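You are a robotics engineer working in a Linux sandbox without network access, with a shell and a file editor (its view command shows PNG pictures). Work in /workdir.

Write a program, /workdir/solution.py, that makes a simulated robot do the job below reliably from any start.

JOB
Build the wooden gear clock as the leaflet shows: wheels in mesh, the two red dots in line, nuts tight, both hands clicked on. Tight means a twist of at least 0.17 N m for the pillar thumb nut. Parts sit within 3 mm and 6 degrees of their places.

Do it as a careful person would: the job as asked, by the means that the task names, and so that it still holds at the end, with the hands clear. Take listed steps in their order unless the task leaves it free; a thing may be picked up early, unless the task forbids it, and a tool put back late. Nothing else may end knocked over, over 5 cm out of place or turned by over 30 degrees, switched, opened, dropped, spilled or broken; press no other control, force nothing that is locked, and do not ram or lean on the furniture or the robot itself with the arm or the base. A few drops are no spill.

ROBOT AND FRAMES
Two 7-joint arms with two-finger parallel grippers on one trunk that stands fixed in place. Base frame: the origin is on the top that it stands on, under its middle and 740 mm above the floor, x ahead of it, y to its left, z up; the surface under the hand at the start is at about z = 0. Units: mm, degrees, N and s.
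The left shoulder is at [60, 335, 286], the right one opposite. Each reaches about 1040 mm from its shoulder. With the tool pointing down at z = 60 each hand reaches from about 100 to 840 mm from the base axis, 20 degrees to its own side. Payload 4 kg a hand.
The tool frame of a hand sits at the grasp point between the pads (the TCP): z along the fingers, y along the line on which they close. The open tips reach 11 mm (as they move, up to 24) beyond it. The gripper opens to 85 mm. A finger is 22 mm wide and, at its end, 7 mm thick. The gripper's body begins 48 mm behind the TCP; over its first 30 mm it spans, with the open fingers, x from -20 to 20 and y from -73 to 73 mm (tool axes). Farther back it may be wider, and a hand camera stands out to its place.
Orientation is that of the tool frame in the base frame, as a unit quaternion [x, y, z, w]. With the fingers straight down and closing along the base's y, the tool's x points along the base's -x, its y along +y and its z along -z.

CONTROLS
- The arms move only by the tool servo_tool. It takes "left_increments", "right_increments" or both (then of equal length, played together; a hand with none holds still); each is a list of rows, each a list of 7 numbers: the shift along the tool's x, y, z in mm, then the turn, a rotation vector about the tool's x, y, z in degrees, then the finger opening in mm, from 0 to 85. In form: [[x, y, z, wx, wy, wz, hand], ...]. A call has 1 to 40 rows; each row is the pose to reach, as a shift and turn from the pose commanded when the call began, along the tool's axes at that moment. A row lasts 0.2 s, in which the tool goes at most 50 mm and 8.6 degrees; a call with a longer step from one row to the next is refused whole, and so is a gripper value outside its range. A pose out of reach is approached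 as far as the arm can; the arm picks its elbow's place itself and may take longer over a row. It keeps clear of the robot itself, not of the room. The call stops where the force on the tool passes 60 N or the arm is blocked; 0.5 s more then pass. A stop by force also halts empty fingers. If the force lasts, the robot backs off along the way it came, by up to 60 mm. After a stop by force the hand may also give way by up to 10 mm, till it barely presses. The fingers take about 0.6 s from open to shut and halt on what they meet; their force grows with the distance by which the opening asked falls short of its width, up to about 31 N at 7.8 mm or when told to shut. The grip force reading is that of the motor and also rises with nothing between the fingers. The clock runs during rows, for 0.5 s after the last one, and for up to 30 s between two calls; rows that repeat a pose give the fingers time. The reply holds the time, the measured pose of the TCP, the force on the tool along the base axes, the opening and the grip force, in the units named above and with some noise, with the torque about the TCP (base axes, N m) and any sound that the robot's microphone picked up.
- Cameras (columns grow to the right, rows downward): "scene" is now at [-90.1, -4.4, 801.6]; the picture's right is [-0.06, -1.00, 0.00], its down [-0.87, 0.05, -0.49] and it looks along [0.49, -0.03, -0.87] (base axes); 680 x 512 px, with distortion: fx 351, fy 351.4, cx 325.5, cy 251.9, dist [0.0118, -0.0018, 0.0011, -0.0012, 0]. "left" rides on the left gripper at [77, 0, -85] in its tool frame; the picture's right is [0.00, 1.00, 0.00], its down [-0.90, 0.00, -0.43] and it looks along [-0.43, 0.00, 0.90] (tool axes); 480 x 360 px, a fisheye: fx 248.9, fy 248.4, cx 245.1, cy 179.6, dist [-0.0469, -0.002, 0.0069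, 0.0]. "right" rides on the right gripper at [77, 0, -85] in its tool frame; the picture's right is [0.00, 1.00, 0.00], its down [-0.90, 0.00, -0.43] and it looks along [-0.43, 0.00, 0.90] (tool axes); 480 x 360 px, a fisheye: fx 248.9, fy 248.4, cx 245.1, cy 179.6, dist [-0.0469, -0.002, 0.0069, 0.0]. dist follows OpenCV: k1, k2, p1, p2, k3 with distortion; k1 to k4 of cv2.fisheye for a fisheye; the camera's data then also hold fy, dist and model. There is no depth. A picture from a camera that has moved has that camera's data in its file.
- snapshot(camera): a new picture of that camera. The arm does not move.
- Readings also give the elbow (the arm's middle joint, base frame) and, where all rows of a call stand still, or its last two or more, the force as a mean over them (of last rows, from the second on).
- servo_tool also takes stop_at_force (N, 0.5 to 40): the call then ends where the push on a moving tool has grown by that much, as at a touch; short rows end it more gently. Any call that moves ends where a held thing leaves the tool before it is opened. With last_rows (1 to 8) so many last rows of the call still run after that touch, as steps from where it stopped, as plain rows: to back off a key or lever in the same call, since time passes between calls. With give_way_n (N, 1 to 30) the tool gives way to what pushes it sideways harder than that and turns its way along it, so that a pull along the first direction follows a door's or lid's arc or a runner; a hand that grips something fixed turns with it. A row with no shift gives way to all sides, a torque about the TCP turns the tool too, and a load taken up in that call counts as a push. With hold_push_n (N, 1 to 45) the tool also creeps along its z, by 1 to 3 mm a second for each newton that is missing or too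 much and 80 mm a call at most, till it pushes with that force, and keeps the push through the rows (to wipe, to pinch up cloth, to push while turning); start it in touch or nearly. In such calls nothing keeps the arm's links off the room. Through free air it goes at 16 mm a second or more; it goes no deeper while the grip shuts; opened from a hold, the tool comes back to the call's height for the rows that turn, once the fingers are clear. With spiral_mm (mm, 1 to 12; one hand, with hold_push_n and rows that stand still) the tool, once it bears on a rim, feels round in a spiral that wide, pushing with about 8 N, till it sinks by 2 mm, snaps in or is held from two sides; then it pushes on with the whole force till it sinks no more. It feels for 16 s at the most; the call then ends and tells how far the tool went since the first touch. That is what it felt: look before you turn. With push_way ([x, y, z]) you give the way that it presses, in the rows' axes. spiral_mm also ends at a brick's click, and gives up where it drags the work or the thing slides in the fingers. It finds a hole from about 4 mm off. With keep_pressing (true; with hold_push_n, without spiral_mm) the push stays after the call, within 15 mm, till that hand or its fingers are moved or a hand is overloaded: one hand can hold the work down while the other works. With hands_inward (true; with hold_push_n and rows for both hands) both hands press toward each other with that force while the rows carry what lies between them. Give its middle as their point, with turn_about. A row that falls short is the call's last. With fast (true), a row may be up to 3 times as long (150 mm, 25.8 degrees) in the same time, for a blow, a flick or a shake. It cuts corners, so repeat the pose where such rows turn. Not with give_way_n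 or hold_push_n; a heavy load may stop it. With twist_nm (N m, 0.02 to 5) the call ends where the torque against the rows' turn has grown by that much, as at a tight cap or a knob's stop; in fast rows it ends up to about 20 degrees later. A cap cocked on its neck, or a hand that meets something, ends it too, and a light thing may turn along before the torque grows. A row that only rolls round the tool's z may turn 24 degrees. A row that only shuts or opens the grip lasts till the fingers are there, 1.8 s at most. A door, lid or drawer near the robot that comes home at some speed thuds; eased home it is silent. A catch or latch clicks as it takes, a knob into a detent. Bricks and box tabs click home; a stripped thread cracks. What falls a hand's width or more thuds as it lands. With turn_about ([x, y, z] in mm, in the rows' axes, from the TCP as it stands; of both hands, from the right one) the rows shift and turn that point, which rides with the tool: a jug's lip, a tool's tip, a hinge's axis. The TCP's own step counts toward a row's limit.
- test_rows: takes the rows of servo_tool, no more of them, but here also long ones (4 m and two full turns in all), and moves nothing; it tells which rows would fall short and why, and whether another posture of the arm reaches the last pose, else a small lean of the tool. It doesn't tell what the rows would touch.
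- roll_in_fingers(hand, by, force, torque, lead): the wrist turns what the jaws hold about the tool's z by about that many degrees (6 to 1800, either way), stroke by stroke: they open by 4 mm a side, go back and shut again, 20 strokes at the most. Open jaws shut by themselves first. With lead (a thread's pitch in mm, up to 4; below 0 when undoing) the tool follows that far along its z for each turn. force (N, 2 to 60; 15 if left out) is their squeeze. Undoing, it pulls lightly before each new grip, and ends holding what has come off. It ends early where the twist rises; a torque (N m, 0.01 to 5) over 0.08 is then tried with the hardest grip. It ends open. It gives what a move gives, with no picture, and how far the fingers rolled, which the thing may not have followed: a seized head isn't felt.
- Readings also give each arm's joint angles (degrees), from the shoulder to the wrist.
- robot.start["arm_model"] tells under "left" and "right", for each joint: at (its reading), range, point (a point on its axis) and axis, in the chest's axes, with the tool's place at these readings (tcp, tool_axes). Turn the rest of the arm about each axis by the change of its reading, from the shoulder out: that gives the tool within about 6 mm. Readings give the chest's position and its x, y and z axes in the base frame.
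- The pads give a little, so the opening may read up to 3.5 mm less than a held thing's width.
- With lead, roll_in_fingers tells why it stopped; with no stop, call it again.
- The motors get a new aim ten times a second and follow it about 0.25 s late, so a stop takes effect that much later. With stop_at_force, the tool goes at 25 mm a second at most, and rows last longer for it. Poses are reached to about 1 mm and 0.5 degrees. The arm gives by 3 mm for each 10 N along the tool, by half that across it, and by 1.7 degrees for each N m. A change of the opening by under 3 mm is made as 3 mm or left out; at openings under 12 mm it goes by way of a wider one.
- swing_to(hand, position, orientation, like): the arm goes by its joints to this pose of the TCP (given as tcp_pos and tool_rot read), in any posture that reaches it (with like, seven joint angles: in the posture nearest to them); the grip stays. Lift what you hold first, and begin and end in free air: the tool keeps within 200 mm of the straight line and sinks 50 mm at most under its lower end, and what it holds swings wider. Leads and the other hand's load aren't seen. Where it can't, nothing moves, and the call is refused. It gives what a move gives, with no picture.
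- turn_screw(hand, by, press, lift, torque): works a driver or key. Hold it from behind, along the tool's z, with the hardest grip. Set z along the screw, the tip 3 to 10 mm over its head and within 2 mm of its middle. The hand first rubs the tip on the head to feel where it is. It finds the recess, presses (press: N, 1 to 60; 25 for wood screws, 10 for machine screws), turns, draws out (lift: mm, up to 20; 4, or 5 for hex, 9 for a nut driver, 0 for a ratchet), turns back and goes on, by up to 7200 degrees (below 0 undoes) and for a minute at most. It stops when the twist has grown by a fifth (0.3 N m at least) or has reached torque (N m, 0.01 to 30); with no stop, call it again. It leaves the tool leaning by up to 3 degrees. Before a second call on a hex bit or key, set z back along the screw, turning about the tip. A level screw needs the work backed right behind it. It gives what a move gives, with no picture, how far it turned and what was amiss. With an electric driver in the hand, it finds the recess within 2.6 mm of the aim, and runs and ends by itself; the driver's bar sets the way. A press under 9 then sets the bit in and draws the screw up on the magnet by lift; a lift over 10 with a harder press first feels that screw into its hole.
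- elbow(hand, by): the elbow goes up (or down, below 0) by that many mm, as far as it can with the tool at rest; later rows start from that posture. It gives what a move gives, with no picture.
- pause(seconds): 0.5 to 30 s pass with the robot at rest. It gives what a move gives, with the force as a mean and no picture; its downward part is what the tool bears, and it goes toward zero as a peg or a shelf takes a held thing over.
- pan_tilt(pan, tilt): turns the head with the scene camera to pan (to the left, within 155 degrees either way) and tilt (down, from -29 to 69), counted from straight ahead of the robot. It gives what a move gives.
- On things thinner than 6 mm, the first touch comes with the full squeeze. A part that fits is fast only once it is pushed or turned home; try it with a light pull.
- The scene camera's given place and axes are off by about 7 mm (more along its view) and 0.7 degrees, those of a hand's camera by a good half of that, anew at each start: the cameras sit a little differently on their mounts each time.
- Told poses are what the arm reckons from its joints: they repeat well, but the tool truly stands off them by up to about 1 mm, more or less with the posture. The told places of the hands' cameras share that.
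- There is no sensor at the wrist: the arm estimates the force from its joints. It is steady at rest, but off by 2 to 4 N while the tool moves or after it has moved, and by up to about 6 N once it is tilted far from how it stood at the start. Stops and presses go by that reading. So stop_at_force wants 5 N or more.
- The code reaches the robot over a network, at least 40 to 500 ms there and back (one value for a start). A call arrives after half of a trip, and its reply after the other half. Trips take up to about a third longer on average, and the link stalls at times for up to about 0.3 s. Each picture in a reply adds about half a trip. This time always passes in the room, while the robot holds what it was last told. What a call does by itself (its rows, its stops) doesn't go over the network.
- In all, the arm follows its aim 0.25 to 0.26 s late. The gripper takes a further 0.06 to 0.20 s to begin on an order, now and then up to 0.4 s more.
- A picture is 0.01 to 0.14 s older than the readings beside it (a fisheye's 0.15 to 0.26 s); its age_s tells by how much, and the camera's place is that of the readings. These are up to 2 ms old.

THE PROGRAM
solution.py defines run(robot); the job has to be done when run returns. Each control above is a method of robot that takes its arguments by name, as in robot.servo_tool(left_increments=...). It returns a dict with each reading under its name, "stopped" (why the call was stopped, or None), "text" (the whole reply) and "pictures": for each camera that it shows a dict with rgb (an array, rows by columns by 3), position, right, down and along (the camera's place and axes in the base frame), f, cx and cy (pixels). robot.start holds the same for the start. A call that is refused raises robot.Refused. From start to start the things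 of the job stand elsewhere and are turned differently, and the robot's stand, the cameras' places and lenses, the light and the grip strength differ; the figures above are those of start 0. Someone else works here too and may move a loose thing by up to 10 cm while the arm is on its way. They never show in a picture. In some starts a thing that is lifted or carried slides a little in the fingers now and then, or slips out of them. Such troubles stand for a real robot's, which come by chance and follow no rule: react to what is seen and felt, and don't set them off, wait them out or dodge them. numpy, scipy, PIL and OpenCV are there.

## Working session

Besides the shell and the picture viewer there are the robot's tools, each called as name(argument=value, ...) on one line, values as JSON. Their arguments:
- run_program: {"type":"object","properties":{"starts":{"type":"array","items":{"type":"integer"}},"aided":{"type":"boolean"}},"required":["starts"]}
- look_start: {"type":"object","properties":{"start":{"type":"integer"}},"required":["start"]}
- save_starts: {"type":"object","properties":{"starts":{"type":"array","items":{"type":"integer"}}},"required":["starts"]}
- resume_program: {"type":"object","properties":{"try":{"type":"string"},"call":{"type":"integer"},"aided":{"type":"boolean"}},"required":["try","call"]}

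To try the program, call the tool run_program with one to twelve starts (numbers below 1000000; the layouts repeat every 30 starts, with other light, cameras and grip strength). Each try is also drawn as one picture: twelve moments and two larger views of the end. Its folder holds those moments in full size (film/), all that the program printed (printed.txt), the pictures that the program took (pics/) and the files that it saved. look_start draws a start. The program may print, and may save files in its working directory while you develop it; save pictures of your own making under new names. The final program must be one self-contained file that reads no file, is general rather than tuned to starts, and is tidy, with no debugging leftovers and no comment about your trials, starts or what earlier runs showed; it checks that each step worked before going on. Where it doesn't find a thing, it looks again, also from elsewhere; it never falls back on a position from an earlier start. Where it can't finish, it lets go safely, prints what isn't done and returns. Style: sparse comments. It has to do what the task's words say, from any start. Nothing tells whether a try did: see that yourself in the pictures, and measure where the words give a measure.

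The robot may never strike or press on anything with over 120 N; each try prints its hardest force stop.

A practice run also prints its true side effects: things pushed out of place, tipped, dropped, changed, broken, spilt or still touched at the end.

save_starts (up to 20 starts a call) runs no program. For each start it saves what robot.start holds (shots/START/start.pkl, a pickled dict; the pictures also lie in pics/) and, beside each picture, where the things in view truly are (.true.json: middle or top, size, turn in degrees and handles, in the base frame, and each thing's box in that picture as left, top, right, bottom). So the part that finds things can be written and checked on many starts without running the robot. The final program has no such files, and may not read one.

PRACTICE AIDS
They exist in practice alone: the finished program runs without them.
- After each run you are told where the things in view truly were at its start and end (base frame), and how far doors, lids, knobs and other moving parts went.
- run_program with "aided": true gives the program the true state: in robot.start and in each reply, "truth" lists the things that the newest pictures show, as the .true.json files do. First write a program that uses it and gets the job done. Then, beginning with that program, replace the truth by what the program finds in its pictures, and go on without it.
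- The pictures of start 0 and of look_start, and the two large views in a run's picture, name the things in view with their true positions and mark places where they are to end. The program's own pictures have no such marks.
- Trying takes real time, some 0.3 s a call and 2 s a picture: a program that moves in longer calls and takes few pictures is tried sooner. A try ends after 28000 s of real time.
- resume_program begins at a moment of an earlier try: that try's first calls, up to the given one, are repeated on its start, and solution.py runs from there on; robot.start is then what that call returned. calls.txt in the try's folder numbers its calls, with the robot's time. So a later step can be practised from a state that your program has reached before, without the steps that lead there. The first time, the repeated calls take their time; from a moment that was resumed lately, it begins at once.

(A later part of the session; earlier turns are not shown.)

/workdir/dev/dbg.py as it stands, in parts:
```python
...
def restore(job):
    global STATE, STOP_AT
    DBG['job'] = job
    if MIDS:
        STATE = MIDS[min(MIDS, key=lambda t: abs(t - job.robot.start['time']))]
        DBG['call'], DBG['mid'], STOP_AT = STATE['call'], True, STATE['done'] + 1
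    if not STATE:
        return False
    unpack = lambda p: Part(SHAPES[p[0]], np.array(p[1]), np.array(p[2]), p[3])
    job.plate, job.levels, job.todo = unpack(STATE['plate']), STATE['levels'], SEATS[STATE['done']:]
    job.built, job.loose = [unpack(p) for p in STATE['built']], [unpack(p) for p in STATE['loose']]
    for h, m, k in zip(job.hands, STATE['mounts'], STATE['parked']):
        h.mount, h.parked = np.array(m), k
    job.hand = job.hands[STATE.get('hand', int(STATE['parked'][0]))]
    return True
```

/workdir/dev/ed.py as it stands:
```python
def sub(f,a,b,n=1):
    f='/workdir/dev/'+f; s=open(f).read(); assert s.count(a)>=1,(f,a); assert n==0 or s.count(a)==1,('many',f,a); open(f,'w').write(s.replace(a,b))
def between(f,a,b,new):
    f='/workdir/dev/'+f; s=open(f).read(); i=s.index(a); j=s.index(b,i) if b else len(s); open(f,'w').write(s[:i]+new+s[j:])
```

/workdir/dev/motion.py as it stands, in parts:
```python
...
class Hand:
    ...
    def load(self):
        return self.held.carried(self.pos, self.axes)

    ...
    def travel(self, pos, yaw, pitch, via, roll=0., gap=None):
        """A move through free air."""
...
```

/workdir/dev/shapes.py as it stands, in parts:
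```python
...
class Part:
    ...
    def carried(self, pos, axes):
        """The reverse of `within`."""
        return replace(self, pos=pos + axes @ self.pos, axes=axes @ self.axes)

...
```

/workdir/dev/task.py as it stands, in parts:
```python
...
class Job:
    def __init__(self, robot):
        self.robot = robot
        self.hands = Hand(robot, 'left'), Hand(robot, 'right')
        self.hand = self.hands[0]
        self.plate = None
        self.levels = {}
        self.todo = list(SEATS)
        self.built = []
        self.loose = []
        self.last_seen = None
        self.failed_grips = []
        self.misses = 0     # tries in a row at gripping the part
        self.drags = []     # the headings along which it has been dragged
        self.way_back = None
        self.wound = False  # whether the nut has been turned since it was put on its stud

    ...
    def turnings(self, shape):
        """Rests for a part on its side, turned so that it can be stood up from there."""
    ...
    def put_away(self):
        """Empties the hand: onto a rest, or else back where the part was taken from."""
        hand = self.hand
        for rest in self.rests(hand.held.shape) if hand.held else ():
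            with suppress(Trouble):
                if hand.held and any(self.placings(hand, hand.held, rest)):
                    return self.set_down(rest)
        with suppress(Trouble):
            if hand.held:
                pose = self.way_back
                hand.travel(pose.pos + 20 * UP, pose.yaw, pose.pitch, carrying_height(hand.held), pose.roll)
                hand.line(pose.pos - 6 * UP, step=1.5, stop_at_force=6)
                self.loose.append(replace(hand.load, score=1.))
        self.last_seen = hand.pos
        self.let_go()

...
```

```bash
cd /workdir/runs; d=$(ls -d 0*| tail -1); echo $d; grep -v '~' $d/log.txt | cut -c1-170 | head -70
```

```text
033_start55
0 0s seed 1
106 0s == step 0 cannon pinion real 1
110 213s    plate [-0.79 0.17 0.00] -0.14 0.83 ERR[-0.30 0.10 0.10] T0 S-0.0
110 213s seated? [0.19 -0.02 37.8] 0.00 -13.9 0.05 ERR[41.9 -69.9 53.9] T103 S-3.9
114 219s    plate [0.28 0.25 0.00] 0.02 0.80 ERR[-0.10 0.40 0.10] T0 S-0.0
114 219s seated? [0.02 -0.04 35.5] 0.00 -0.71 0.04 ERR[42.0 -69.7 51.6] T103 S9.3
118 226s    plate [-0.10 -0.31 0.00] -0.08 0.82 ERR[-0.20 0.10 0.10] T0 S-0.1
118 226s seated? [-0.01 -0.05 -1.94] 0.00 -16.3 -0.01 ERR[41.8 -70.0 14.1] T103 S-6.4
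126 236s    stock cannon pinion [172.4 -20.8 47.5] 116.9 0.70 ERR[-1.60 -0.80 4.50] T103 S9.3
126 236s    swing left [30.2 31.4 -54.3 108.2 30.7 56.5 66.8] [206.4 -29.7 166.7]
136 263s inspected right cannon pinion [199.3 -23.4 50.7] 105.2 3.25 0.77 [0.14 0.77] ERR[0.40 -0.30 0.90] T103 S11.2
136 263s    oops the right hand cannot get at it
138 268s TROUBLE cannon pinion the right hand cannot get at it
142 272s    plate [0.66 -0.04 0.00] 0.01 0.79 ERR[0.50 0.00 0.10] T0 S-0.1
142 272s seated? [0.01 -0.01 39.8] 0.00 -9.97 0.05 ERR[42.5 -70.0 55.9] T103 S-0.1
146 277s    plate [-0.18 0.11 0.00] -0.08 0.80 ERR[0.30 0.10 0.10] T0 S-0.2
146 277s seated? [-0.03 -0.10 27.3] 0.00 -4.33 0.04 ERR[42.3 -70.0 43.4] T103 S5.5
150 285s    plate [0.18 -0.15 0.00] 0.35 0.81 ERR[0.50 -0.00 0.10] T0 S0.2
150 285s seated? [0.01 0.02 39.4] 0.00 -1.69 0.07 ERR[42.5 -70.0 55.5] T103 S8.5
160 303s inspected left cannon pinion [199.1 -23.6 47.0] 99.3 -9.47 0.73 [0.12 0.73] ERR[-0.40 -0.30 -0.20] T103 S-1.5
160 303s    oops the left hand cannot get at it
162 308s TROUBLE cannon pinion the left hand cannot get at it
166 311s    plate [-0.73 0.19 0.00] -0.31 0.81 ERR[-0.20 0.20 0.00] T0 S-0.1
166 311s seated? [-0.09 -0.00 37.6] 0.00 6.46 0.03 ERR[41.7 -69.8 53.6] T103 S16.3
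170 317s    plate [0.23 0.11 0.00] 0.16 0.78 ERR[0.00 0.30 0.00] T0 S0.0
170 317s seated? [0.10 0.24 35.8] 0.00 5.70 0.03 ERR[42.1 -69.5 51.8] T103 S15.7
174 325s    plate [-0.15 -0.15 0.00] -0.07 0.83 ERR[-0.20 0.10 0.00] T0 S-0.0
174 325s seated? [-0.01 -0.05 -1.60] 0.00 -10.4 -0.01 ERR[41.8 -69.9 14.4] T103 S-0.4
184 343s inspected right cannon pinion [199.8 -23.3 48.1] 101.8 -1.17 0.76 [0.15 0.76] ERR[0.50 -0.30 -0.20] T103 S6.8
184 343s    ways [[0 10] [30 11] [330 11] [60 13]]
185 343s drag right 0 -0.00 [174.5 -20.3 80.0]
188 356s dragged [-0.78 0.26 -1.16] [-3.70 -0.70 3.60] None
200 376s inspected left cannon pinion [219.8 -24.9 47.4] 100.3 -0.76 0.78 [0.14 0.78] ERR[0.20 0.30 -0.30] T103 S0.2
209 376s grip left 187.6 [179.6 -24.6 60.0] -0.34 -30.0 0.00 15.4 to rest T101
216 393s hover [-0.20 -0.32 -0.17] 0.66 ERR[-0.00 0.00 -0.40] T103 S0.1
218 398s closed 14.8 [-0.01 -0.07 0.56] [-1.90 -2.30 1.50] J [17 62 -62 104 30 55 93]
220 399s    offset 0.50 0.56 0.56 0.55
220 399s in hand [-41.4 0.00 -8.63] [0.00 0.19 -0.00] [-1.53 0.01 -1.84] 0.37 ERR[-0.00 -0.00 -1.40] T103 S12.1
222 402s    oops it cannot be seated as it lies in the fingers
226 413s TROUBLE cannon pinion it cannot be seated as it lies in the fingers
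230 417s    plate [-0.24 -0.03 0.00] -0.01 0.80 ERR[-0.40 0.10 0.00] T0 S-0.1
230 417s seated? [-0.00 0.09 -2.37] 0.00 5.45 -0.00 ERR[21.6 -64.8 13.7] T103 S7.4
234 422s    plate [0.13 -0.06 0.00] -0.06 0.86 ERR[-0.30 0.00 0.00] T0 S-0.1
234 422s seated? [0.02 -0.04 35.6] 0.00 -13.3 0.05 ERR[21.8 -65.0 51.6] T103 S-11.4
238 429s    plate [0.06 0.09 0.00] 0.22 0.84 ERR[-0.20 0.10 0.00] T0 S0.1
238 429s seated? [-0.07 -0.05 36.1] 0.00 8.26 0.04 ERR[21.7 -64.9 52.1] T103 S10.4
238 429s    swing left [32.6 47.9 -63.4 101.7 48.3 62.6 107.0] [209.6 -84.6 122.2]
248 449s inspected right cannon pinion [219.5 -24.2 49.3] 103.2 -0.05 0.81 [0.12 0.81] ERR[0.10 0.30 0.30] T103 S-0.0
255 449s grip right 185.4 [178.5 -25.0 60.7] 1.07 -25.0 0.00 15.4 to rest T101
262 464s hover [-0.08 0.08 0.04] 0.62 ERR[0.10 0.30 0.40] T103 S0.1
264 469s closed 14.8 [0.31 -0.17 0.14] [0.30 1.10 0.80] J [20 47 -46 115 16 44 110]
266 470s    offset 3.00 0.50 0.50 0.48
266 470s in hand [-41.8 0.00 -6.68] [0.00 0.28 0.00] [9.43 -0.06 6.65] 0.35 ERR[0.20 0.40 0.40] T103 S-4.9
268 473s    oops it cannot be seated as it lies in the fingers
272 484s TROUBLE cannon pinion it cannot be seated as it lies in the fingers
276 487s    plate [0.84 -0.02 0.00] -0.19 0.81 ERR[0.60 0.10 0.10] T0 S-0.1
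276 487s seated? [0.04 -0.00 39.2] 0.00 14.3 0.03 ERR[23.7 -65.9 55.3] T103 S16.2
280 492s    plate [-0.17 -0.27 0.00] 0.06 0.79 ERR[0.50 -0.20 0.10] T0 S-0.0
280 492s seated? [-0.13 0.30 1.77] 0.00 -11.9 -0.00 ERR[23.3 -65.9 17.9] T103 S-9.9
284 500s    plate [0.09 0.13 0.00] -0.02 0.80 ERR[0.60 -0.00 0.10] T0 S-0.0
284 500s seated? [-0.21 0.07 39.3] 0.00 3.68 0.04 ERR[23.3 -66.0 55.4] T103 S5.6
292 508s inspected right cannon pinion [219.3 -24.0 50.4] 103.8 -1.75 0.81 [0.16 0.81] ERR[1.00 -0.40 1.20] T103 S-1.7
299 508s grip right 223.4 [178.1 -24.6 61.5] 0.84 -25.0 0.00 15.4 to rest T101
306 525s hover [-0.14 0.19 0.17] 0.64 ERR[0.90 -0.20 1.30] T103 S-1.6
308 530s closed 14.8 [0.11 0.43 -0.10] [-0.10 1.30 0.50] J [16 52 -54 115 25 46 99]
310 531s    offset 1.50 0.53 0.53 0.51
310 531s in hand [-41.9 0.00 -7.35] [0.00 -0.02 0.00] [10.9 0.01 8.84] 0.38 ERR[0.90 0.10 1.30] T103 S-9.9
312 534s    oops it cannot be seated as it lies in the fingers
313 536s    ! servo_tool stopped in row 4 (right hand): the held thing left the tool; the commanded pose is now the measured one
315 540s TROUBLE cannon pinion it cannot be seated as it lies in the fingers
```

```bash
cd /workdir/runs; d=033_start55; awk '$1>=200 && $1<=226' $d/log.txt | cut -c1-170; echo; awk '$1>=315' $d/log.txt | grep -v 'plate\|seated?' | cut -c1-170 | head -50
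```

```text
200 376s inspected left cannon pinion [219.8 -24.9 47.4] 100.3 -0.76 0.78 [0.14 0.78] ERR[0.20 0.30 -0.30] T103 S0.2
201 376s    ~ (row 10: the arm would meet the robot's body; short by 3.0 mm and 2.0 
202 376s    ~ (row 11: the arm would meet the robot's body; short by 6.0 mm and 3.0 
203 376s    ~ (row 10: the arm would meet the robot's body; short by 6.0 mm and 4.0 
204 376s    ~ (row 12: the arm would meet the robot's body; short by 5.0 mm and 2.0 
205 376s    ~ (row 11: the arm would meet the robot's body; short by 8.0 mm and 6.0 
206 376s    ~ (row 11: the arm would meet the robot's body; short by 5.0 mm and 3.0 
207 376s    ~ (row 15: the arm would meet the robot's body; short by 9.0 mm and 0.0 
208 376s    ~ (row 13: the arm would meet the robot's body; short by 22.0 mm and 8.0
209 376s grip left 187.6 [179.6 -24.6 60.0] -0.34 -30.0 0.00 15.4 to rest T101
216 393s hover [-0.20 -0.32 -0.17] 0.66 ERR[-0.00 0.00 -0.40] T103 S0.1
218 398s closed 14.8 [-0.01 -0.07 0.56] [-1.90 -2.30 1.50] J [17 62 -62 104 30 55 93]
220 399s    offset 0.50 0.56 0.56 0.55
220 399s in hand [-41.4 0.00 -8.63] [0.00 0.19 -0.00] [-1.53 0.01 -1.84] 0.37 ERR[-0.00 -0.00 -1.40] T103 S12.1
222 402s    ~ (row 17: joint 6, 7 at its end (1 is at the shoulder); short by 6.0 mm
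222 402s    oops it cannot be seated as it lies in the fingers
226 413s TROUBLE cannon pinion it cannot be seated as it lies in the fingers

315 540s TROUBLE cannon pinion it cannot be seated as it lies in the fingers
335 565s    stock cannon pinion [233.2 -17.4 56.6] 0.33 0.56 ERR[0.20 -0.40 -0.40] T0 S14.9
345 583s inspected left cannon pinion [232.5 -17.4 30.4] 0.00 -0.36 0.64 [0.64] ERR[-0.50 -0.40 -0.60] T0 S14.6
346 583s grip left 0.01 [232.5 -17.4 78.4] 89.6 0.00 0.00 15.4 to seat
353 592s hover [-0.03 -0.23 0.72] 0.66 ERR[-0.60 -0.60 0.10] T0 S14.7
355 597s closed 16.0 [0.25 -0.00 -0.12] [-1.10 -2.30 -2.20] J [48 32 -21 115 19 36 8]
357 598s    offset 0.50 0.64 0.64 0.63
357 598s in hand [0.00 0.00 47.9] [-0.00 0.00 -0.00] [-0.00 -0.00 0.31] 0.67 ERR[-0.20 -0.60 0.10] T0 S14.4
363 605s    offset 0.50 0.61 0.61 0.60
363 605s in hand [0.00 0.00 47.9] [-0.00 0.00 0.00] [0.00 0.00 18.5] 0.57 ERR[-0.30 -0.40 0.00] T0 S-4.1
363 605s    near [0.12 -0.04 0.00] 0.70
367 611s    offset 0.00 0.64 0.64 0.64
367 611s in hand [0.00 0.00 47.9] [-0.00 0.00 -0.00] [-0.00 -0.00 -0.44] 0.64 ERR[-0.50 0.10 0.10] T0 S-3.7
369 620s    rise [0.46 0.01 0.20] [-2.20 0.20 2.30] False
369 620s    rise [0.46 0.01 0.20] [-2.20 0.20 2.30] False
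375 628s DONE cannon pinion
375 628s == step 1 arbor pin real 402
```

```bash
cd /workdir/dev; cat > e10.py <<'E'
from ed import *
between('task.py','''        hand = self.hand
        for rest in self.rests(hand.held.shape) if hand.held else ():''','''            with suppress(Trouble):
                if hand.held and any(''','''        hand, pose, rests = self.hand, self.way_back, []
        if hand.held:
            taken = hand.held.carried(pose.pos, pose.axes)
            rests = self.rests(taken.shape) + ([] if taken.stands else self.turnings(taken.shape))
        for rest in rests:
''')
sub('task.py','''                pose = self.way_back
                hand.travel(pose.pos + 20''','''                hand.travel(pose.pos + 20''')
E
python3 e10.py; sed -n '/def put_away/,/def bring/p' task.py; python3 mk.py tries=9 mid=031_start68:473,031_start77:489,031_start55:106,031_start80:247,031_start64:275,031_start91:1076,031_start93:272
```

```text
    def put_away(self):
        """Empties the hand: onto a rest, or else back where the part was taken from."""
        hand, pose, rests = self.hand, self.way_back, []
        if hand.held:
            taken = hand.held.carried(pose.pos, pose.axes)
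            rests = self.rests(taken.shape) + ([] if taken.stands else self.turnings(taken.shape))
        for rest in rests:
            with suppress(Trouble):
                if hand.held and any(self.placings(hand, hand.held, rest)):
                    return self.set_down(rest)
        with suppress(Trouble):
            if hand.held:
                hand.travel(pose.pos + 20 * UP, pose.yaw, pose.pitch, carrying_height(hand.held), pose.roll)
                hand.line(pose.pos - 6 * UP, step=1.5, stop_at_force=6)
                self.loose.append(replace(hand.load, score=1.))
        self.last_seen = hand.pos
        self.let_go()

    def bring(self, seat):
2002 lines
```

resume_program(try="031_start80", call=247, aided=true)

```text
start 80: the program ran to its end; ended at 623 s after 172 calls; force stops 0; side effects: none; picture: runs/034_start80/film.png
truly, at the start (base frame, mm): walnut back plate middle [334.0, 44.0, 35.0], turned -85.0 degrees; brass arbor pin middle [264.0, 269.0, 19.0], turned -178.0 degrees; cannon pinion middle [399.0, 231.0, 44.0], turned -90.0 degrees; minute wheel middle [287.0, 340.0, 30.0], turned -90.0 degrees; hour wheel middle [409.0, 341.0, 38.0], turned -90.0 degrees; chapter ring middle [391.0, -230.0, 23.0], turned -93.0 degrees; ring pillar middle [242.0, -122.0, 27.0], turned -93.0 degrees; ring pillar middle [238.0, -202.0, 27.0], turned -93.0 degrees; ring pillar middle [232.0, -299.0, 24.0], turned -24.0 degrees; pillar thumb nut middle [240.0, -162.0, 21.0], turned -93.0 degrees; pillar thumb nut middle [235.0, -241.0, 21.0], turned -93.0 degrees; pillar thumb nut middle [150.0, -329.0, 6.0], turned 36.0 degrees; short black pointer middle [378.0, -203.0, 23.0], turned -93.0 degrees; long black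 pointer middle [391.0, -256.0, 23.0], turned -93.0 degrees; gear clock leaflet middle [617.0, 124.0, 133.0], turned -90.0 degrees; wheel rack middle [349.0, 295.0, 13.0], turned -90.0 degrees
truly, at the end (base frame, mm): walnut back plate middle [334.0, 44.0, 35.0], turned -85.0 degrees; brass arbor pin middle [289.0, 83.0, 41.0], turned -5.0 degrees; cannon pinion middle [334.0, 44.0, 59.0], turned -79.0 degrees; minute wheel middle [289.0, 83.0, 43.0], turned -120.0 degrees; hour wheel middle [409.0, 341.0, 38.0], turned -90.0 degrees; chapter ring middle [391.0, -230.0, 23.0], turned -93.0 degrees; ring pillar middle [242.0, -122.0, 27.0], turned -93.0 degrees; ring pillar middle [238.0, -202.0, 27.0], turned -93.0 degrees; ring pillar middle [232.0, -299.0, 24.0], turned -24.0 degrees; pillar thumb nut middle [240.0, -162.0, 21.0], turned -93.0 degrees; pillar thumb nut middle [235.0, -241.0, 21.0], turned -93.0 degrees; pillar thumb nut middle [150.0, -329.0, 6.0], turned 36.0 degrees; short black pointer middle [378.0, -203.0, 23.0], turned -93.0 degrees; long black pointer middle [391.0, -256.0, 23.0], turned -93.0 degrees; wheel rack middle [349.0, 295.0, 13.0], turned -90.0 degrees; green cloth middle [232.0, 679.0, 17.0], its own corners [[191.0, 794.0, 1.0], [220.0, 702.0, 1.0], [348.0, 583.0, 1.0], [167.0, 642.0, 1.0]], 25% lying open
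Stopped. dev stop.
Not fitted: hour wheel, ring pillar, ring pillar, ring pillar, chapter ring, thumb nut, thumb nut, thumb nut, short hand, long hand.
```

resume_program(try="031_start68", call=473, aided=true)

```text
start 68: the program ran to its end; ended at 824 s after 64 calls; force stops 0; side effects: none; picture: runs/035_start68/film.png
truly, at the start (base frame, mm): walnut back plate middle [238.0, -51.0, 35.0], turned -98.0 degrees; brass arbor pin middle [215.0, 130.0, 32.0], turned -91.0 degrees; cannon pinion middle [340.0, 138.0, 44.0], turned -91.0 degrees; minute wheel middle [230.0, 250.0, 30.0], turned -91.0 degrees; hour wheel middle [352.0, 248.0, 38.0], turned -91.0 degrees; chapter ring middle [353.0, -325.0, 23.0], turned -90.0 degrees; ring pillar middle [198.0, -225.0, 27.0], turned -90.0 degrees; ring pillar middle [225.0, -283.0, 24.0], turned -178.0 degrees; ring pillar middle [174.0, -391.0, 24.0], turned -94.0 degrees; pillar thumb nut middle [208.0, -406.0, 18.0], turned 179.0 degrees; pillar thumb nut middle [198.0, -345.0, 21.0], turned -90.0 degrees; pillar thumb nut middle [242.0, -457.0, 6.0], turned -22.0 degrees; short black pointer middle [338.0, -299.0, 23.0], turned -90.0 degrees; long black pointer middle [354.0, -351.0, 23.0], turned -90.0 degrees; gear clock leaflet middle [577.0, -64.0, 133.0], turned -91.0 degrees; chapter ring board middle [313.0, -325.0, 12.0], turned -90.0 degrees
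truly, at the end (base frame, mm): walnut back plate middle [238.0, -51.0, 35.0], turned -98.0 degrees; brass arbor pin middle [202.0, -3.0, 41.0], turned -91.0 degrees; cannon pinion middle [238.0, -51.0, 59.0], turned -83.0 degrees; minute wheel middle [202.0, -4.0, 43.0], turned -112.0 degrees; hour wheel middle [238.0, -52.0, 60.0], turned -107.0 degrees; chapter ring middle [353.0, -325.0, 23.0], turned -90.0 degrees; ring pillar middle [274.0, 34.0, 43.0], turned -171.0 degrees; ring pillar middle [294.0, -124.0, 43.0], turned -162.0 degrees; ring pillar middle [232.0, -189.0, 8.0], turned -120.0 degrees; pillar thumb nut middle [208.0, -406.0, 18.0], turned 179.0 degrees; pillar thumb nut middle [198.0, -345.0, 21.0], turned -90.0 degrees; pillar thumb nut middle [242.0, -457.0, 6.0], turned -22.0 degrees; short black pointer middle [338.0, -299.0, 23.0], turned -90.0 degrees; long black pointer middle [354.0, -351.0, 23.0], turned -90.0 degrees; chapter ring board middle [313.0, -325.0, 12.0], turned -90.0 degrees; green cloth middle [182.0, 579.0, 17.0], its own corners [[141.0, 694.0, 1.0], [170.0, 602.0, 1.0], [298.0, 483.0, 1.0], [117.0, 542.0, 1.0]], 25% lying open
Stopped. dev stop.
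Not fitted: ring pillar, chapter ring, thumb nut, thumb nut, thumb nut, short hand, long hand.
```

```bash
cd /workdir/runs; for d in $(ls -d 0*| tail -2); do echo $d; grep -v '~\| plate \|seated?\|offset' $d/log.txt | cut -c1-170 | head -50; done
```

```text
034_start80
0 0s seed 1
247 0s == step 2 minute wheel real 263
263 390s mate -10.5 0.48
271 398s    stock minute wheel [307.6 611.5 28.9] 0.29 0.30 ERR[24.6 572.5 -54.1] T36 S29.5
291 432s inspected left minute wheel [92.6 364.2 13.5] 3.16 0.11 0.17 [0.03 0.10 0.17 0.17 0.03] ERR[-190.8 324.9 -59.4] T36 S35.1
331 464s    propped [283.5 38.7 82.7] 36.1 0.76 ERR[0.50 -0.30 -0.30] T36 S6.1
340 492s    swing left [104.5 40.9 82.7 116.1 -45.3 66.0 -68.5] [284.9 43.0 157.7]
354 528s inspected left minute wheel [287.0 33.9 74.4] 36.2 -28.8 0.81 [0.19 0.15 0.08 0.81] ERR[0.50 -0.30 -0.50] T36 S6.2
355 528s grip left 34.2 [275.3 50.1 104.1] 124.5 -8.00 -0.89 29 to rest T0
362 545s hover [-0.07 0.11 -0.07] 0.82 ERR[0.50 -0.20 -0.50] T36 S6.2
364 550s closed 29.1 [0.48 0.46 -0.19] [-1.60 -0.40 -0.10] J [63 21 13 129 -10 23 13]
366 551s in hand [15.9 0.00 32.0] [-0.70 0.05 -0.01] [-0.31 0.07 0.05] 0.78 ERR[-0.20 -0.10 -0.60] T36 S5.3
375 566s set down [-0.13 0.08 -0.60] [0.00 -0.80 1.40] True 124.5 28.3
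385 576s inspected left minute wheel [409.6 70.2 30.5] 0.00 39.5 0.85 [0.85] ERR[-0.40 0.20 -0.40] T0 S-2.5
386 576s grip left 0.10 [409.6 70.2 63.8] 122.0 0.00 0.00 29 to seat
393 584s hover [0.04 -0.10 -0.05] 0.86 ERR[-0.40 0.10 -0.50] T0 S-2.5
395 588s closed 29.1 [-0.14 -0.15 -0.27] [-1.10 -1.40 1.70] J [46 36 13 108 -13 37 33]
397 590s in hand [-0.05 0.00 33.1] [-0.34 -0.04 -0.00] [-0.01 0.05 -0.04] 0.83 ERR[0.30 0.50 -0.50] T0 S-3.5
403 596s in hand [-0.39 -0.04 33.1] [-0.05 -0.01 0.00] [0.00 0.00 -0.02] 0.71 ERR[0.00 -0.30 -0.20] T0 S-3.3
403 596s    near [-0.21 0.28 0.00] 0.66
407 601s in hand [-0.43 -0.05 33.1] [0.02 0.03 -0.00] [-0.05 -0.12 -0.10] 0.80 ERR[0.20 -0.30 -0.80] T0 S-2.8
409 609s    rise [0.35 0.06 -0.75] [-1.60 -0.60 1.10] True
409 609s    rise [0.35 0.06 -0.75] [-1.60 -0.60 1.10] True
415 616s DONE minute wheel
415 616s == step 3 hour wheel real 532
035_start68
0 0s seed 1
473 0s == step 5 ring pillar real 654
495 760s    stock ring pillar [380.4 -110.8 13.3] 1.89 0.69 ERR[-0.60 0.20 1.30] T0
495 760s    stock ring pillar [231.0 -188.4 10.6] 86.6 0.60 ERR[-1.00 0.60 2.60] T90
503 772s inspected right ring pillar [380.7 -111.1 0.31] 0.00 -0.00 0.76 [0.76] ERR[-0.30 -0.10 0.30] T0
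504 772s grip right 0.00 [380.7 -111.1 31.3] -60.0 0.00 0.00 17.2 to seat
511 781s hover [0.16 0.20 -0.09] 0.71 ERR[-0.10 0.10 0.20] T0
513 786s closed 17.9 [-0.21 0.19 -0.37] [0.90 0.00 1.20] J [47 37 18 118 -23 28 108]
515 787s in hand [-0.27 0.00 30.6] [0.00 0.00 0.00] [0.00 0.00 -0.00] 0.55 ERR[-0.20 0.10 0.20] T0
521 794s in hand [-0.27 -0.00 30.6] [0.00 0.00 0.00] [0.00 0.00 0.00] 0.59 ERR[-0.50 0.30 0.40] T0
521 794s    near [-0.12 0.27 0.00] 0.32
525 799s in hand [-0.27 -0.00 30.6] [0.00 0.00 0.00] [0.00 0.00 -0.00] 0.54 ERR[-0.40 0.60 0.10] T0
527 809s    rise [0.54 0.51 -0.00] [-0.60 -0.50 5.10] False
527 809s    rise [0.54 0.51 -0.00] [-0.60 -0.50 5.10] False
533 816s DONE ring pillar
533 816s == step 6 ring pillar real 745
```

```bash
cd /workdir/dev; sed -i "s/STATE\['done'\] + 1$/STATE['done'] + 1 + (STATE['done'] == 5)/" dbg.py; python3 mk.py tries=9 mid=031_start68:473,031_start77:489,031_start55:106,031_start80:247,031_start64:275,031_start91:1076,031_start93:272
```

```text
2002 lines
```

resume_program(try="031_start68", call=473, aided=true)

```text
start 68: the program ran to its end; ended at 1833 s after 632 calls; force stops 0; side effects: none; picture: runs/036_start68/film.png
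truly, at the start (base frame, mm): walnut back plate middle [238.0, -51.0, 35.0], turned -98.0 degrees; brass arbor pin middle [215.0, 130.0, 32.0], turned -91.0 degrees; cannon pinion middle [340.0, 138.0, 44.0], turned -91.0 degrees; minute wheel middle [230.0, 250.0, 30.0], turned -91.0 degrees; hour wheel middle [352.0, 248.0, 38.0], turned -91.0 degrees; chapter ring middle [353.0, -325.0, 23.0], turned -90.0 degrees; ring pillar middle [198.0, -225.0, 27.0], turned -90.0 degrees; ring pillar middle [225.0, -283.0, 24.0], turned -178.0 degrees; ring pillar middle [174.0, -391.0, 24.0], turned -94.0 degrees; pillar thumb nut middle [208.0, -406.0, 18.0], turned 179.0 degrees; pillar thumb nut middle [198.0, -345.0, 21.0], turned -90.0 degrees; pillar thumb nut middle [242.0, -457.0, 6.0], turned -22.0 degrees; short black pointer middle [338.0, -299.0, 23.0], turned -90.0 degrees; long black pointer middle [354.0, -351.0, 23.0], turned -90.0 degrees; gear clock leaflet middle [577.0, -64.0, 133.0], turned -91.0 degrees; chapter ring board middle [313.0, -325.0, 12.0], turned -90.0 degrees
truly, at the end (base frame, mm): walnut back plate middle [238.0, -52.0, 35.0], turned -97.0 degrees; brass arbor pin middle [202.0, -5.0, 41.0], turned -90.0 degrees; cannon pinion middle [238.0, -52.0, 59.0], turned -83.0 degrees; minute wheel middle [202.0, -5.0, 43.0], turned -111.0 degrees; hour wheel middle [238.0, -52.0, 60.0], turned -107.0 degrees; chapter ring middle [353.0, -325.0, 23.0], turned -90.0 degrees; ring pillar middle [273.0, 33.0, 43.0], turned -170.0 degrees; ring pillar middle [295.0, -125.0, 43.0], turned -161.0 degrees; ring pillar middle [147.0, -64.0, 43.0], turned -82.0 degrees; pillar thumb nut middle [208.0, -406.0, 18.0], turned 179.0 degrees;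 pillar thumb nut middle [198.0, -345.0, 21.0], turned -90.0 degrees; pillar thumb nut middle [242.0, -457.0, 6.0], turned -22.0 degrees; short black pointer middle [338.0, -299.0, 23.0], turned -90.0 degrees; long black pointer middle [354.0, -351.0, 23.0], turned -90.0 degrees; chapter ring board middle [313.0, -325.0, 12.0], turned -90.0 degrees; green cloth middle [182.0, 579.0, 17.0], its own corners [[141.0, 694.0, 1.0], [170.0, 602.0, 1.0], [298.0, 483.0, 1.0], [117.0, 542.0, 1.0]], 25% lying open
Stopped. dev stop.
Not fitted: chapter ring, thumb nut, thumb nut, thumb nut, short hand, long hand.
```

resume_program(try="031_start77", call=489, aided=true)

```text
start 77: the program ran to its end; ended at 1561 s after 364 calls; force stops 0; side effects: none; picture: runs/037_start77/film.png
truly, at the start (base frame, mm): walnut back plate middle [289.0, 89.0, 35.0], turned -3.0 degrees; brass arbor pin middle [241.0, 273.0, 30.0], turned -154.0 degrees; cannon pinion middle [405.0, 295.0, 44.0], turned -84.0 degrees; minute wheel middle [283.0, 393.0, 30.0], turned -84.0 degrees; hour wheel middle [404.0, 405.0, 38.0], turned -84.0 degrees; chapter ring middle [394.0, -167.0, 23.0], turned -90.0 degrees; ring pillar middle [266.0, -74.0, 24.0], turned 86.0 degrees; ring pillar middle [239.0, -146.0, 27.0], turned -90.0 degrees; ring pillar middle [266.0, -227.0, 24.0], turned 166.0 degrees; pillar thumb nut middle [240.0, -106.0, 21.0], turned -90.0 degrees; pillar thumb nut middle [218.0, -191.0, 18.0], turned 19.0 degrees; pillar thumb nut middle [179.0, -257.0, 6.0], turned -68.0 degrees; short black pointer middle [380.0, -141.0, 23.0], turned -90.0 degrees; long black pointer middle [395.0, -193.0, 23.0], turned -90.0 degrees; wheel rack middle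 [349.0, 355.0, 13.0], turned -84.0 degrees; gear clock leaflet middle [631.0, 126.0, 133.0], turned -92.0 degrees
truly, at the end (base frame, mm): walnut back plate middle [287.0, 87.0, 35.0], turned -3.0 degrees; brass arbor pin middle [213.0, 174.0, 8.0], turned 48.0 degrees; cannon pinion middle [287.0, 87.0, 59.0], turned -92.0 degrees; minute wheel middle [283.0, 393.0, 30.0], turned -84.0 degrees; hour wheel middle [404.0, 405.0, 38.0], turned -84.0 degrees; chapter ring middle [394.0, -167.0, 23.0], turned -90.0 degrees; ring pillar middle [266.0, -74.0, 24.0], turned 86.0 degrees; ring pillar middle [239.0, -146.0, 27.0], turned -90.0 degrees; ring pillar middle [266.0, -227.0, 24.0], turned 166.0 degrees; pillar thumb nut middle [240.0, -106.0, 21.0], turned -90.0 degrees; pillar thumb nut middle [218.0, -191.0, 18.0], turned 19.0 degrees; pillar thumb nut middle [179.0, -257.0, 6.0], turned -68.0 degrees; short black pointer middle [380.0, -141.0, 23.0], turned -90.0 degrees; long black pointer middle [395.0, -193.0, 23.0], turned -90.0 degrees; wheel rack middle [349.0, 355.0, 13.0], turned -84.0 degrees; green cloth middle [232.0, 729.0, 17.0], its own corners [[191.0, 844.0, 1.0], [220.0, 752.0, 1.0], [348.0, 633.0, 1.0], [167.0, 692.0, 1.0]], 25% lying open
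Stopped. arbor pin: the left hand cannot get at it.
Not fitted: arbor pin, minute wheel, hour wheel, ring pillar, ring pillar, ring pillar, chapter ring, thumb nut, thumb nut, thumb nut, short hand, long hand.
```

```bash
cd /workdir/runs; for d in $(ls -d 0*| tail -2); do echo $d; grep -v '~\| plate \|seated?\|offset\|in hand\|near\|rise\|hover' $d/log.txt | cut -c1-150 | head -70; done
```

```text
036_start68
0 0s seed 1
473 0s == step 5 ring pillar real 1
495 760s    stock ring pillar [380.4 -110.6 13.2] 1.98 0.70 ERR[-0.60 0.40 1.20] T0
495 760s    stock ring pillar [231.2 -188.6 10.0] 88.8 0.63 ERR[-0.80 0.40 2.00] T90
503 773s inspected right ring pillar [380.6 -110.8 0.80] 0.00 -0.01 0.76 [0.76] ERR[-0.40 0.20 0.80] T0
504 773s grip right 0.00 [380.6 -110.8 31.7] -60.0 0.00 0.00 17.2 to seat
513 786s closed 17.9 [0.24 -0.17 -0.31] [0.80 -0.20 1.10] J [46 37 17 118 -22 28 108]
537 822s DONE ring pillar
537 822s == step 6 ring pillar real 96
545 831s inspected right ring pillar [242.1 -195.5 7.66] 90.0 -120.6 0.65 [0.32 0.65] ERR[-0.10 -0.30 -0.30] T90
546 831s grip right 72.6 [248.7 -199.6 26.3] -31.4 -45.0 0.00 17.2 to rest T0
554 845s    oops the fingers came down on something
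556 849s TROUBLE ring pillar the fingers came down on something
576 876s    stock ring pillar [232.3 -188.8 9.41] 94.0 0.63 ERR[0.30 0.20 1.40] T90
586 893s inspected left ring pillar [242.3 -195.1 8.48] 90.0 -120.3 0.67 [0.24 0.67] ERR[0.00 0.20 0.50] T90
587 893s grip left 90.9 [246.1 -197.4 28.6] 148.7 30.0 0.00 17.2 to rest T0
595 907s    oops the fingers came down on something
597 911s TROUBLE ring pillar the fingers came down on something
619 943s    stock ring pillar [231.9 -188.8 8.70] 92.5 0.61 ERR[-0.10 0.20 0.70] T90
627 954s inspected right ring pillar [241.9 -195.0 8.95] 90.6 -105.6 0.66 [0.20 0.66] ERR[-0.40 0.10 0.80] T90
627 954s    ways [[180 13] [0 22] [330 38] [210 38]]
630 960s drag left 180 180.0 [231.6 -188.9 37.1]
633 971s dragged [0.83 -0.53 3.59] [3.60 -0.60 3.40] None
645 990s inspected right ring pillar [220.7 -195.3 9.34] 90.8 39.0 0.67 [0.22 0.67] ERR[-0.80 0.50 1.20] T90
646 990s grip right 75.2 [228.0 -199.3 26.7] -28.7 -50.0 0.00 17.2 to rest T0
654 1005s    oops the fingers came down on something
656 1009s TROUBLE ring pillar the fingers came down on something
676 1036s    stock ring pillar [210.5 -189.7 9.13] 91.0 0.66 ERR[-0.50 0.30 1.10] T90
686 1052s inspected left ring pillar [221.0 -195.4 9.22] 90.3 -35.9 0.67 [0.25 0.67] ERR[-0.40 0.50 1.20] T90
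687 1052s grip left 89.1 [226.0 -198.2 28.9] -29.5 -35.0 0.00 17.2 to rest T0
690 1060s    oops it is no longer where it was
692 1064s TROUBLE ring pillar it is no longer where it was
748 1145s    stock ring pillar [222.3 127.0 43.2] 102.5 0.29 ERR[-51.7 93.0 0.20] T0
748 1145s    spare ring pillar [349.8 244.7 28.3] 110.3 0.27 ERR[75.8 210.7 -14.7] T0
756 1167s inspected left ring pillar [205.5 125.1 22.7] 88.4 -1.56 0.36 [0.11 0.29 0.25 0.23 0.36 0.31 0.29 0.18 0.14] ERR[-56.5 90.8 -20.0] T0
764 1184s inspected left ring pillar [225.4 120.9 32.2] 98.2 -73.3 0.40 [0.24 0.26 0.31 0.26 0.23 0.40 0.28 0.26 0.20 0.04] ERR[-49.2 98.8 -12.5] T0
772 1198s inspected left ring pillar [205.6 124.9 22.3] 89.1 -0.11 0.31 [0.17 0.31 0.18 0.19 0.31 0.26 0.25 0.24 0.19] ERR[-56.4 90.7 -20.5] T0
824 1281s    stock ring pillar [353.5 250.0 19.4] 119.9 0.37 ERR[79.5 216.0 -23.6] T0
824 1281s    spare ring pillar [235.7 251.2 15.7] 106.9 0.28 ERR[-38.3 217.2 -27.3] T0
832 1316s inspected left ring pillar [341.9 140.3 14.9] 0.00 -0.07 0.31 [0.27 0.28 0.31 0.27 0.19 0.30 0.30 0.23 0.18] ERR[67.9 106.3 -16.1] T0
840 1329s inspected left ring pillar [217.7 120.3 18.9] 66.5 87.4 0.31 [0.20 0.15 0.21 0.20 0.31 0.28 0.22 0.15 0.13 0.00] ERR[-53.1 96.8 -19.3] T0
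848 1346s inspected left ring pillar [206.0 136.9 19.6] 87.5 5.04 0.27 [0.18 0.27 0.22 0.20 0.27 0.26 0.23 0.22 0.21 0.17] ERR[-56.0 102.7 -22.9] T0
856 1363s inspected left ring pillar [215.3 254.3 19.7] 90.6 179.7 0.29 [0.20 0.27 0.20 0.18 0.13 0.29 0.28 0.26 0.18 0.15 0.02] ERR[-46.7 219.8 -23.4
882 1400s    stock ring pillar [261.0 -36.2 39.9] 1.55 0.28 ERR[-13.0 -70.2 -3.10] T0
892 1428s inspected left ring pillar [336.9 134.7 19.7] 130.0 -120.5 0.24 [0.00 0.00 0.15 0.24 0.21 0.18 0.13 0.00] ERR[67.9 108.4 -31.0] T0
916 1461s    stock ring pillar [218.7 136.1 21.2] 105.6 0.36 ERR[-55.3 102.1 -21.8] T0
916 1461s    spare ring pillar [234.6 249.5 21.6] 61.9 0.32 ERR[-39.4 215.5 -21.4] T0
916 1461s    spare ring pillar [357.3 237.8 39.2] 99.1 0.29 ERR[83.3 203.8 -3.80] T0
916 1461s    spare ring pillar [351.7 251.9 13.4] 3.42 0.26 ERR[77.7 217.9 -29.6] T0
924 1496s inspected left ring pillar [354.6 236.6 21.3] 64.5 140.4 0.30 [0.17 0.25 0.00 0.21 0.24 0.30 0.27 0.24 0.21 0.18 0.00] ERR[71.1 207.8 -16.5]
934 1519s inspected right ring pillar [231.0 240.2 29.2] 120.6 -99.4 0.30 [0.26 0.30 0.28 0.25 0.22 0.30 0.26 0.19 0.13 0.00 0.00 0.00] ERR[-42.5 216.
944 1543s inspected left ring pillar [207.2 130.5 43.4] 98.6 -84.8 0.36 [0.26 0.32 0.25 0.25 0.36 0.32 0.30 0.18 0.17 0.08] ERR[-66.7 108.4 -1.40] T0
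952 1560s inspected left ring pillar [216.4 127.5 40.9] 106.4 -101.9 0.39 [0.25 0.30 0.25 0.24 0.25 0.39 0.31 0.30 0.30 0.24 0.03] ERR[-56.9 105.0 -5.
960 1576s inspected left ring pillar [355.2 235.4 20.9] 71.7 128.7 0.26 [0.07 0.20 0.16 0.17 0.26 0.24 0.21 0.21 0.21 0.00 0.00] ERR[72.5 208.9 -18.3]
960 1576s TROUBLE ring pillar it is not to be seen
998 1639s    stock ring pillar [151.1 -152.0 9.22] 90.8 0.59 ERR[0.10 0.00 1.20] T90
1008 1664s inspected left ring pillar [161.7 -157.1 8.81] 88.3 -159.6 0.74 [0.22 0.74] ERR[0.20 0.60 1.20] T90
1008 1664s    ways [[210 -3] [270 -3] [150 -2] [240 0]]
1009 1664s drag left 210 210.0 [151.2 -151.4 37.4]
1012 1676s dragged [0.87 -0.59 3.95] [2.50 1.00 5.90] None
1014 1681s    swing left [97.6 37.1 25.3 91.2 -18.1 55.8 -96.6] [130.1 -164.2 131.7]
1024 1705s inspected right ring pillar [145.2 -162.8 9.19] 91.7 -28.5 0.74 [0.32 0.74] ERR[-0.20 0.20 0.80] T90
1025 1705s    swing right [127.9 10.1 40.7 142.7 4.20 34.2 59.3] [95.4 -136.3 122.3]
1031 1718s grip right 72.6 [150.9 -166.0 27.8] -29.8 -40.0 0.00 17.2 to rest T0
1040 1733s closed 16.8 [1.72 -0.05 -0.60] [2.80 1.60 0.80] J [-5 50 -25 139 -21 24 155]
1051 1752s set down [-0.11 -0.10 0.66] [-1.70 -1.30 1.50] True -89.9 48.4
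1061 1763s inspected right ring pillar [317.4 -40.2 29.9] 0.00 7.20 0.73 [0.73] ERR[0.40 0.80 -1.10] T0
1062 1763s grip right 0.27 [317.4 -40.2 60.9] -82.8 0.00 0.00 17.2 to seat
1071 1776s closed 16.8 [0.24 -0.33 -0.39] [0.20 -0.40 0.30] J [52 32 5 117 -5 31 54]
1101 1824s DONE ring pillar
037_start77
0 0s seed 1
489 0s == step 1 arbor pin real 609
509 937s    stock arbor pin [267.6 228.5 12.2] 131.3 0.46 ERR[-0.40 -0.50 -1.80] T128
517 952s inspected left arbor pin [257.1 239.8 24.5] 126.8 120.3 0.48 [0.31 0.48 0.00 0.24 0.22 0.16 0.15 0.14 0.09] ERR[-1.30 0.40 -0.10] T128
518 952s grip left 192.9 [275.3 220.3 29.8] 133.0 5.00 0.00 9.30 to rest T101
526 972s    oops the fingers came down on something
528 976s TROUBLE arbor pin the fingers came down on something
548 1002s    stock arbor pin [266.7 229.9 13.5] 126.1 0.47 ERR[-0.30 0.90 -0.50] T128
558 1025s inspected right arbor pin [258.1 239.1 26.1] 131.0 139.5 0.54 [0.29 0.54] ERR[-0.10 0.10 0.50] T128
559 1025s grip right 184.8 [275.7 219.1 30.3] -48.4 -5.00 0.00 9.30 to rest T101
567 1039s    oops the fingers came down on something
569 1043s TROUBLE arbor pin the fingers came down on something
591 1074s    stock arbor pin [266.6 230.1 12.0] 127.2 0.52 ERR[-0.40 0.10 -2.00] T128
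599 1090s inspected left arbor pin [256.6 240.7 26.3] 127.0 123.6 0.52 [0.27 0.52 0.14 0.17 0.16 0.15 0.15 0.02 0.00] ERR[-1.00 0.20 1.60] T128
599 1090s    ways [[180 9] [210 24] [150 27] [0 31]]
602 1101s drag right 180 -180.0 [266.0 230.2 44.3]
605 1112s dragged [2.93 -1.07 6.30] [3.10 -2.20 7.20] None
618 1133s inspected left arbor pin [242.2 240.5 25.4] 126.1 120.1 0.52 [0.27 0.52 0.13 0.18 0.17 0.16 0.15 0.00] ERR[-1.40 1.00 1.00] T128
619 1133s grip left 194.5 [259.1 217.5 31.5] 126.4 10.00 0.00 9.30 to rest T101
627 1154s    oops the fingers came down on something
629 1158s TROUBLE arbor pin the fingers came down on something
649 1184s    stock arbor pin [246.5 229.5 14.3] 127.6 0.51 ERR[-0.50 0.50 0.30] T127
660 1208s inspected right arbor pin [238.2 241.3 25.9] 127.4 120.1 0.50 [0.31 0.50 0.21 0.17 0.49 0.26 0.03 0.00 0.00] ERR[-0.80 0.80 1.10] T127
661 1208s grip right 177.8 [252.3 221.1 30.1] -55.2 0.00 0.00 9.30 to rest T101
669 1225s    oops the fingers came down on something
671 1229s TROUBLE arbor pin the fingers came down on something
693 1259s    stock arbor pin [246.3 229.6 15.0] 127.1 0.51 ERR[-0.70 0.60 1.00] T127
701 1276s inspected left arbor pin [238.4 241.2 26.1] 127.2 120.2 0.52 [0.25 0.52 0.23 0.23 0.22 0.21 0.16 0.00] ERR[-0.60 0.60 1.40] T127
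701 1276s    ways [[150 -2] [210 0] [180 7] [120 24]]
704 1288s drag right 150 -210.0 [246.4 229.6 44.0]
707 1300s dragged [0.70 0.22 7.66] [0.90 -1.20 5.20] None
719 1320s inspected left arbor pin [304.9 264.2 23.2] 90.6 56.0 0.18 [0.06 0.08 0.16 0.18 0.16 0.16 0.16 0.12] ERR[74.3 88.4 15.0] T99
727 1338s    stock arbor pin [213.1 174.0 7.52] 100.7 0.39 ERR[0.10 0.00 -0.50] T99
735 1353s inspected left arbor pin [196.3 168.3 9.15] 99.6 -157.9 0.44 [0.23 0.44 0.22 0.17 0.15 0.10 0.05 0.05 0.01] ERR[-0.20 -0.20 -1.80] T99
735 1353s    oops the left hand cannot get at it
737 1362s TROUBLE arbor pin the left hand cannot get at it
760 1395s inspected right arbor pin [195.9 169.0 10.1] 99.9 -156.4 0.43 [0.20 0.43 0.20 0.17 0.27 0.23 0.15 0.13 0.00 0.00] ERR[-0.40 0.10 -0.90] T99
760 1395s    oops the right hand cannot get at it
762 1403s TROUBLE arbor pin the right hand cannot get at it
784 1434s inspected left arbor pin [196.3 168.2 8.45] 99.2 -157.4 0.42 [0.21 0.42 0.26 0.00 0.21 0.16 0.10 0.06 0.05 0.02] ERR[-0.00 -0.40 -2.40] T99
784 1434s    ways [[120 16] [90 26] [150 28] [30 91]]
792 1448s inspected left arbor pin [196.6 168.5 8.16] 97.1 -156.6 0.42 [0.27 0.42 0.28 0.19 0.16 0.10 0.08 0.07 0.01] ERR[0.30 -0.00 -2.00] T99
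792 1448s    oops the left hand cannot get at it
794 1456s TROUBLE arbor pin the left hand cannot get at it
816 1488s inspected right arbor pin [196.0 168.6 10.7] 100.7 -160.1 0.42 [0.19 0.42 0.19 0.13 0.28 0.16 0.13 0.06 0.00 0.00] ERR[-0.40 -0.00 -0.60] T9
816 1488s    oops the right hand cannot get at it
818 1496s TROUBLE arbor pin the right hand cannot get at it
830 1512s    swing right [98.9 39.3 56.7 106.2 -39.4 56.7 -5.00] [259.8 53.4 122.3]
840 1533s inspected left arbor pin [196.2 168.2 8.21] 95.9 -159.2 0.42 [0.24 0.42 0.30 0.20 0.25 0.21 0.11 0.07 0.05 0.01] ERR[-0.10 -0.30 -1.60] T99
840 1533s    ways [[120 16] [90 25] [150 28] [0 92]]
848 1548s inspected left arbor pin [196.3 168.5 9.30] 98.0 -159.7 0.44 [0.24 0.44 0.25 0.20 0.19 0.18 0.11 0.07 0.00] ERR[0.00 -0.10 -1.20] T99
848 1548s    oops the left hand cannot get at it
850 1556s TROUBLE arbor pin the left hand cannot get at it
```

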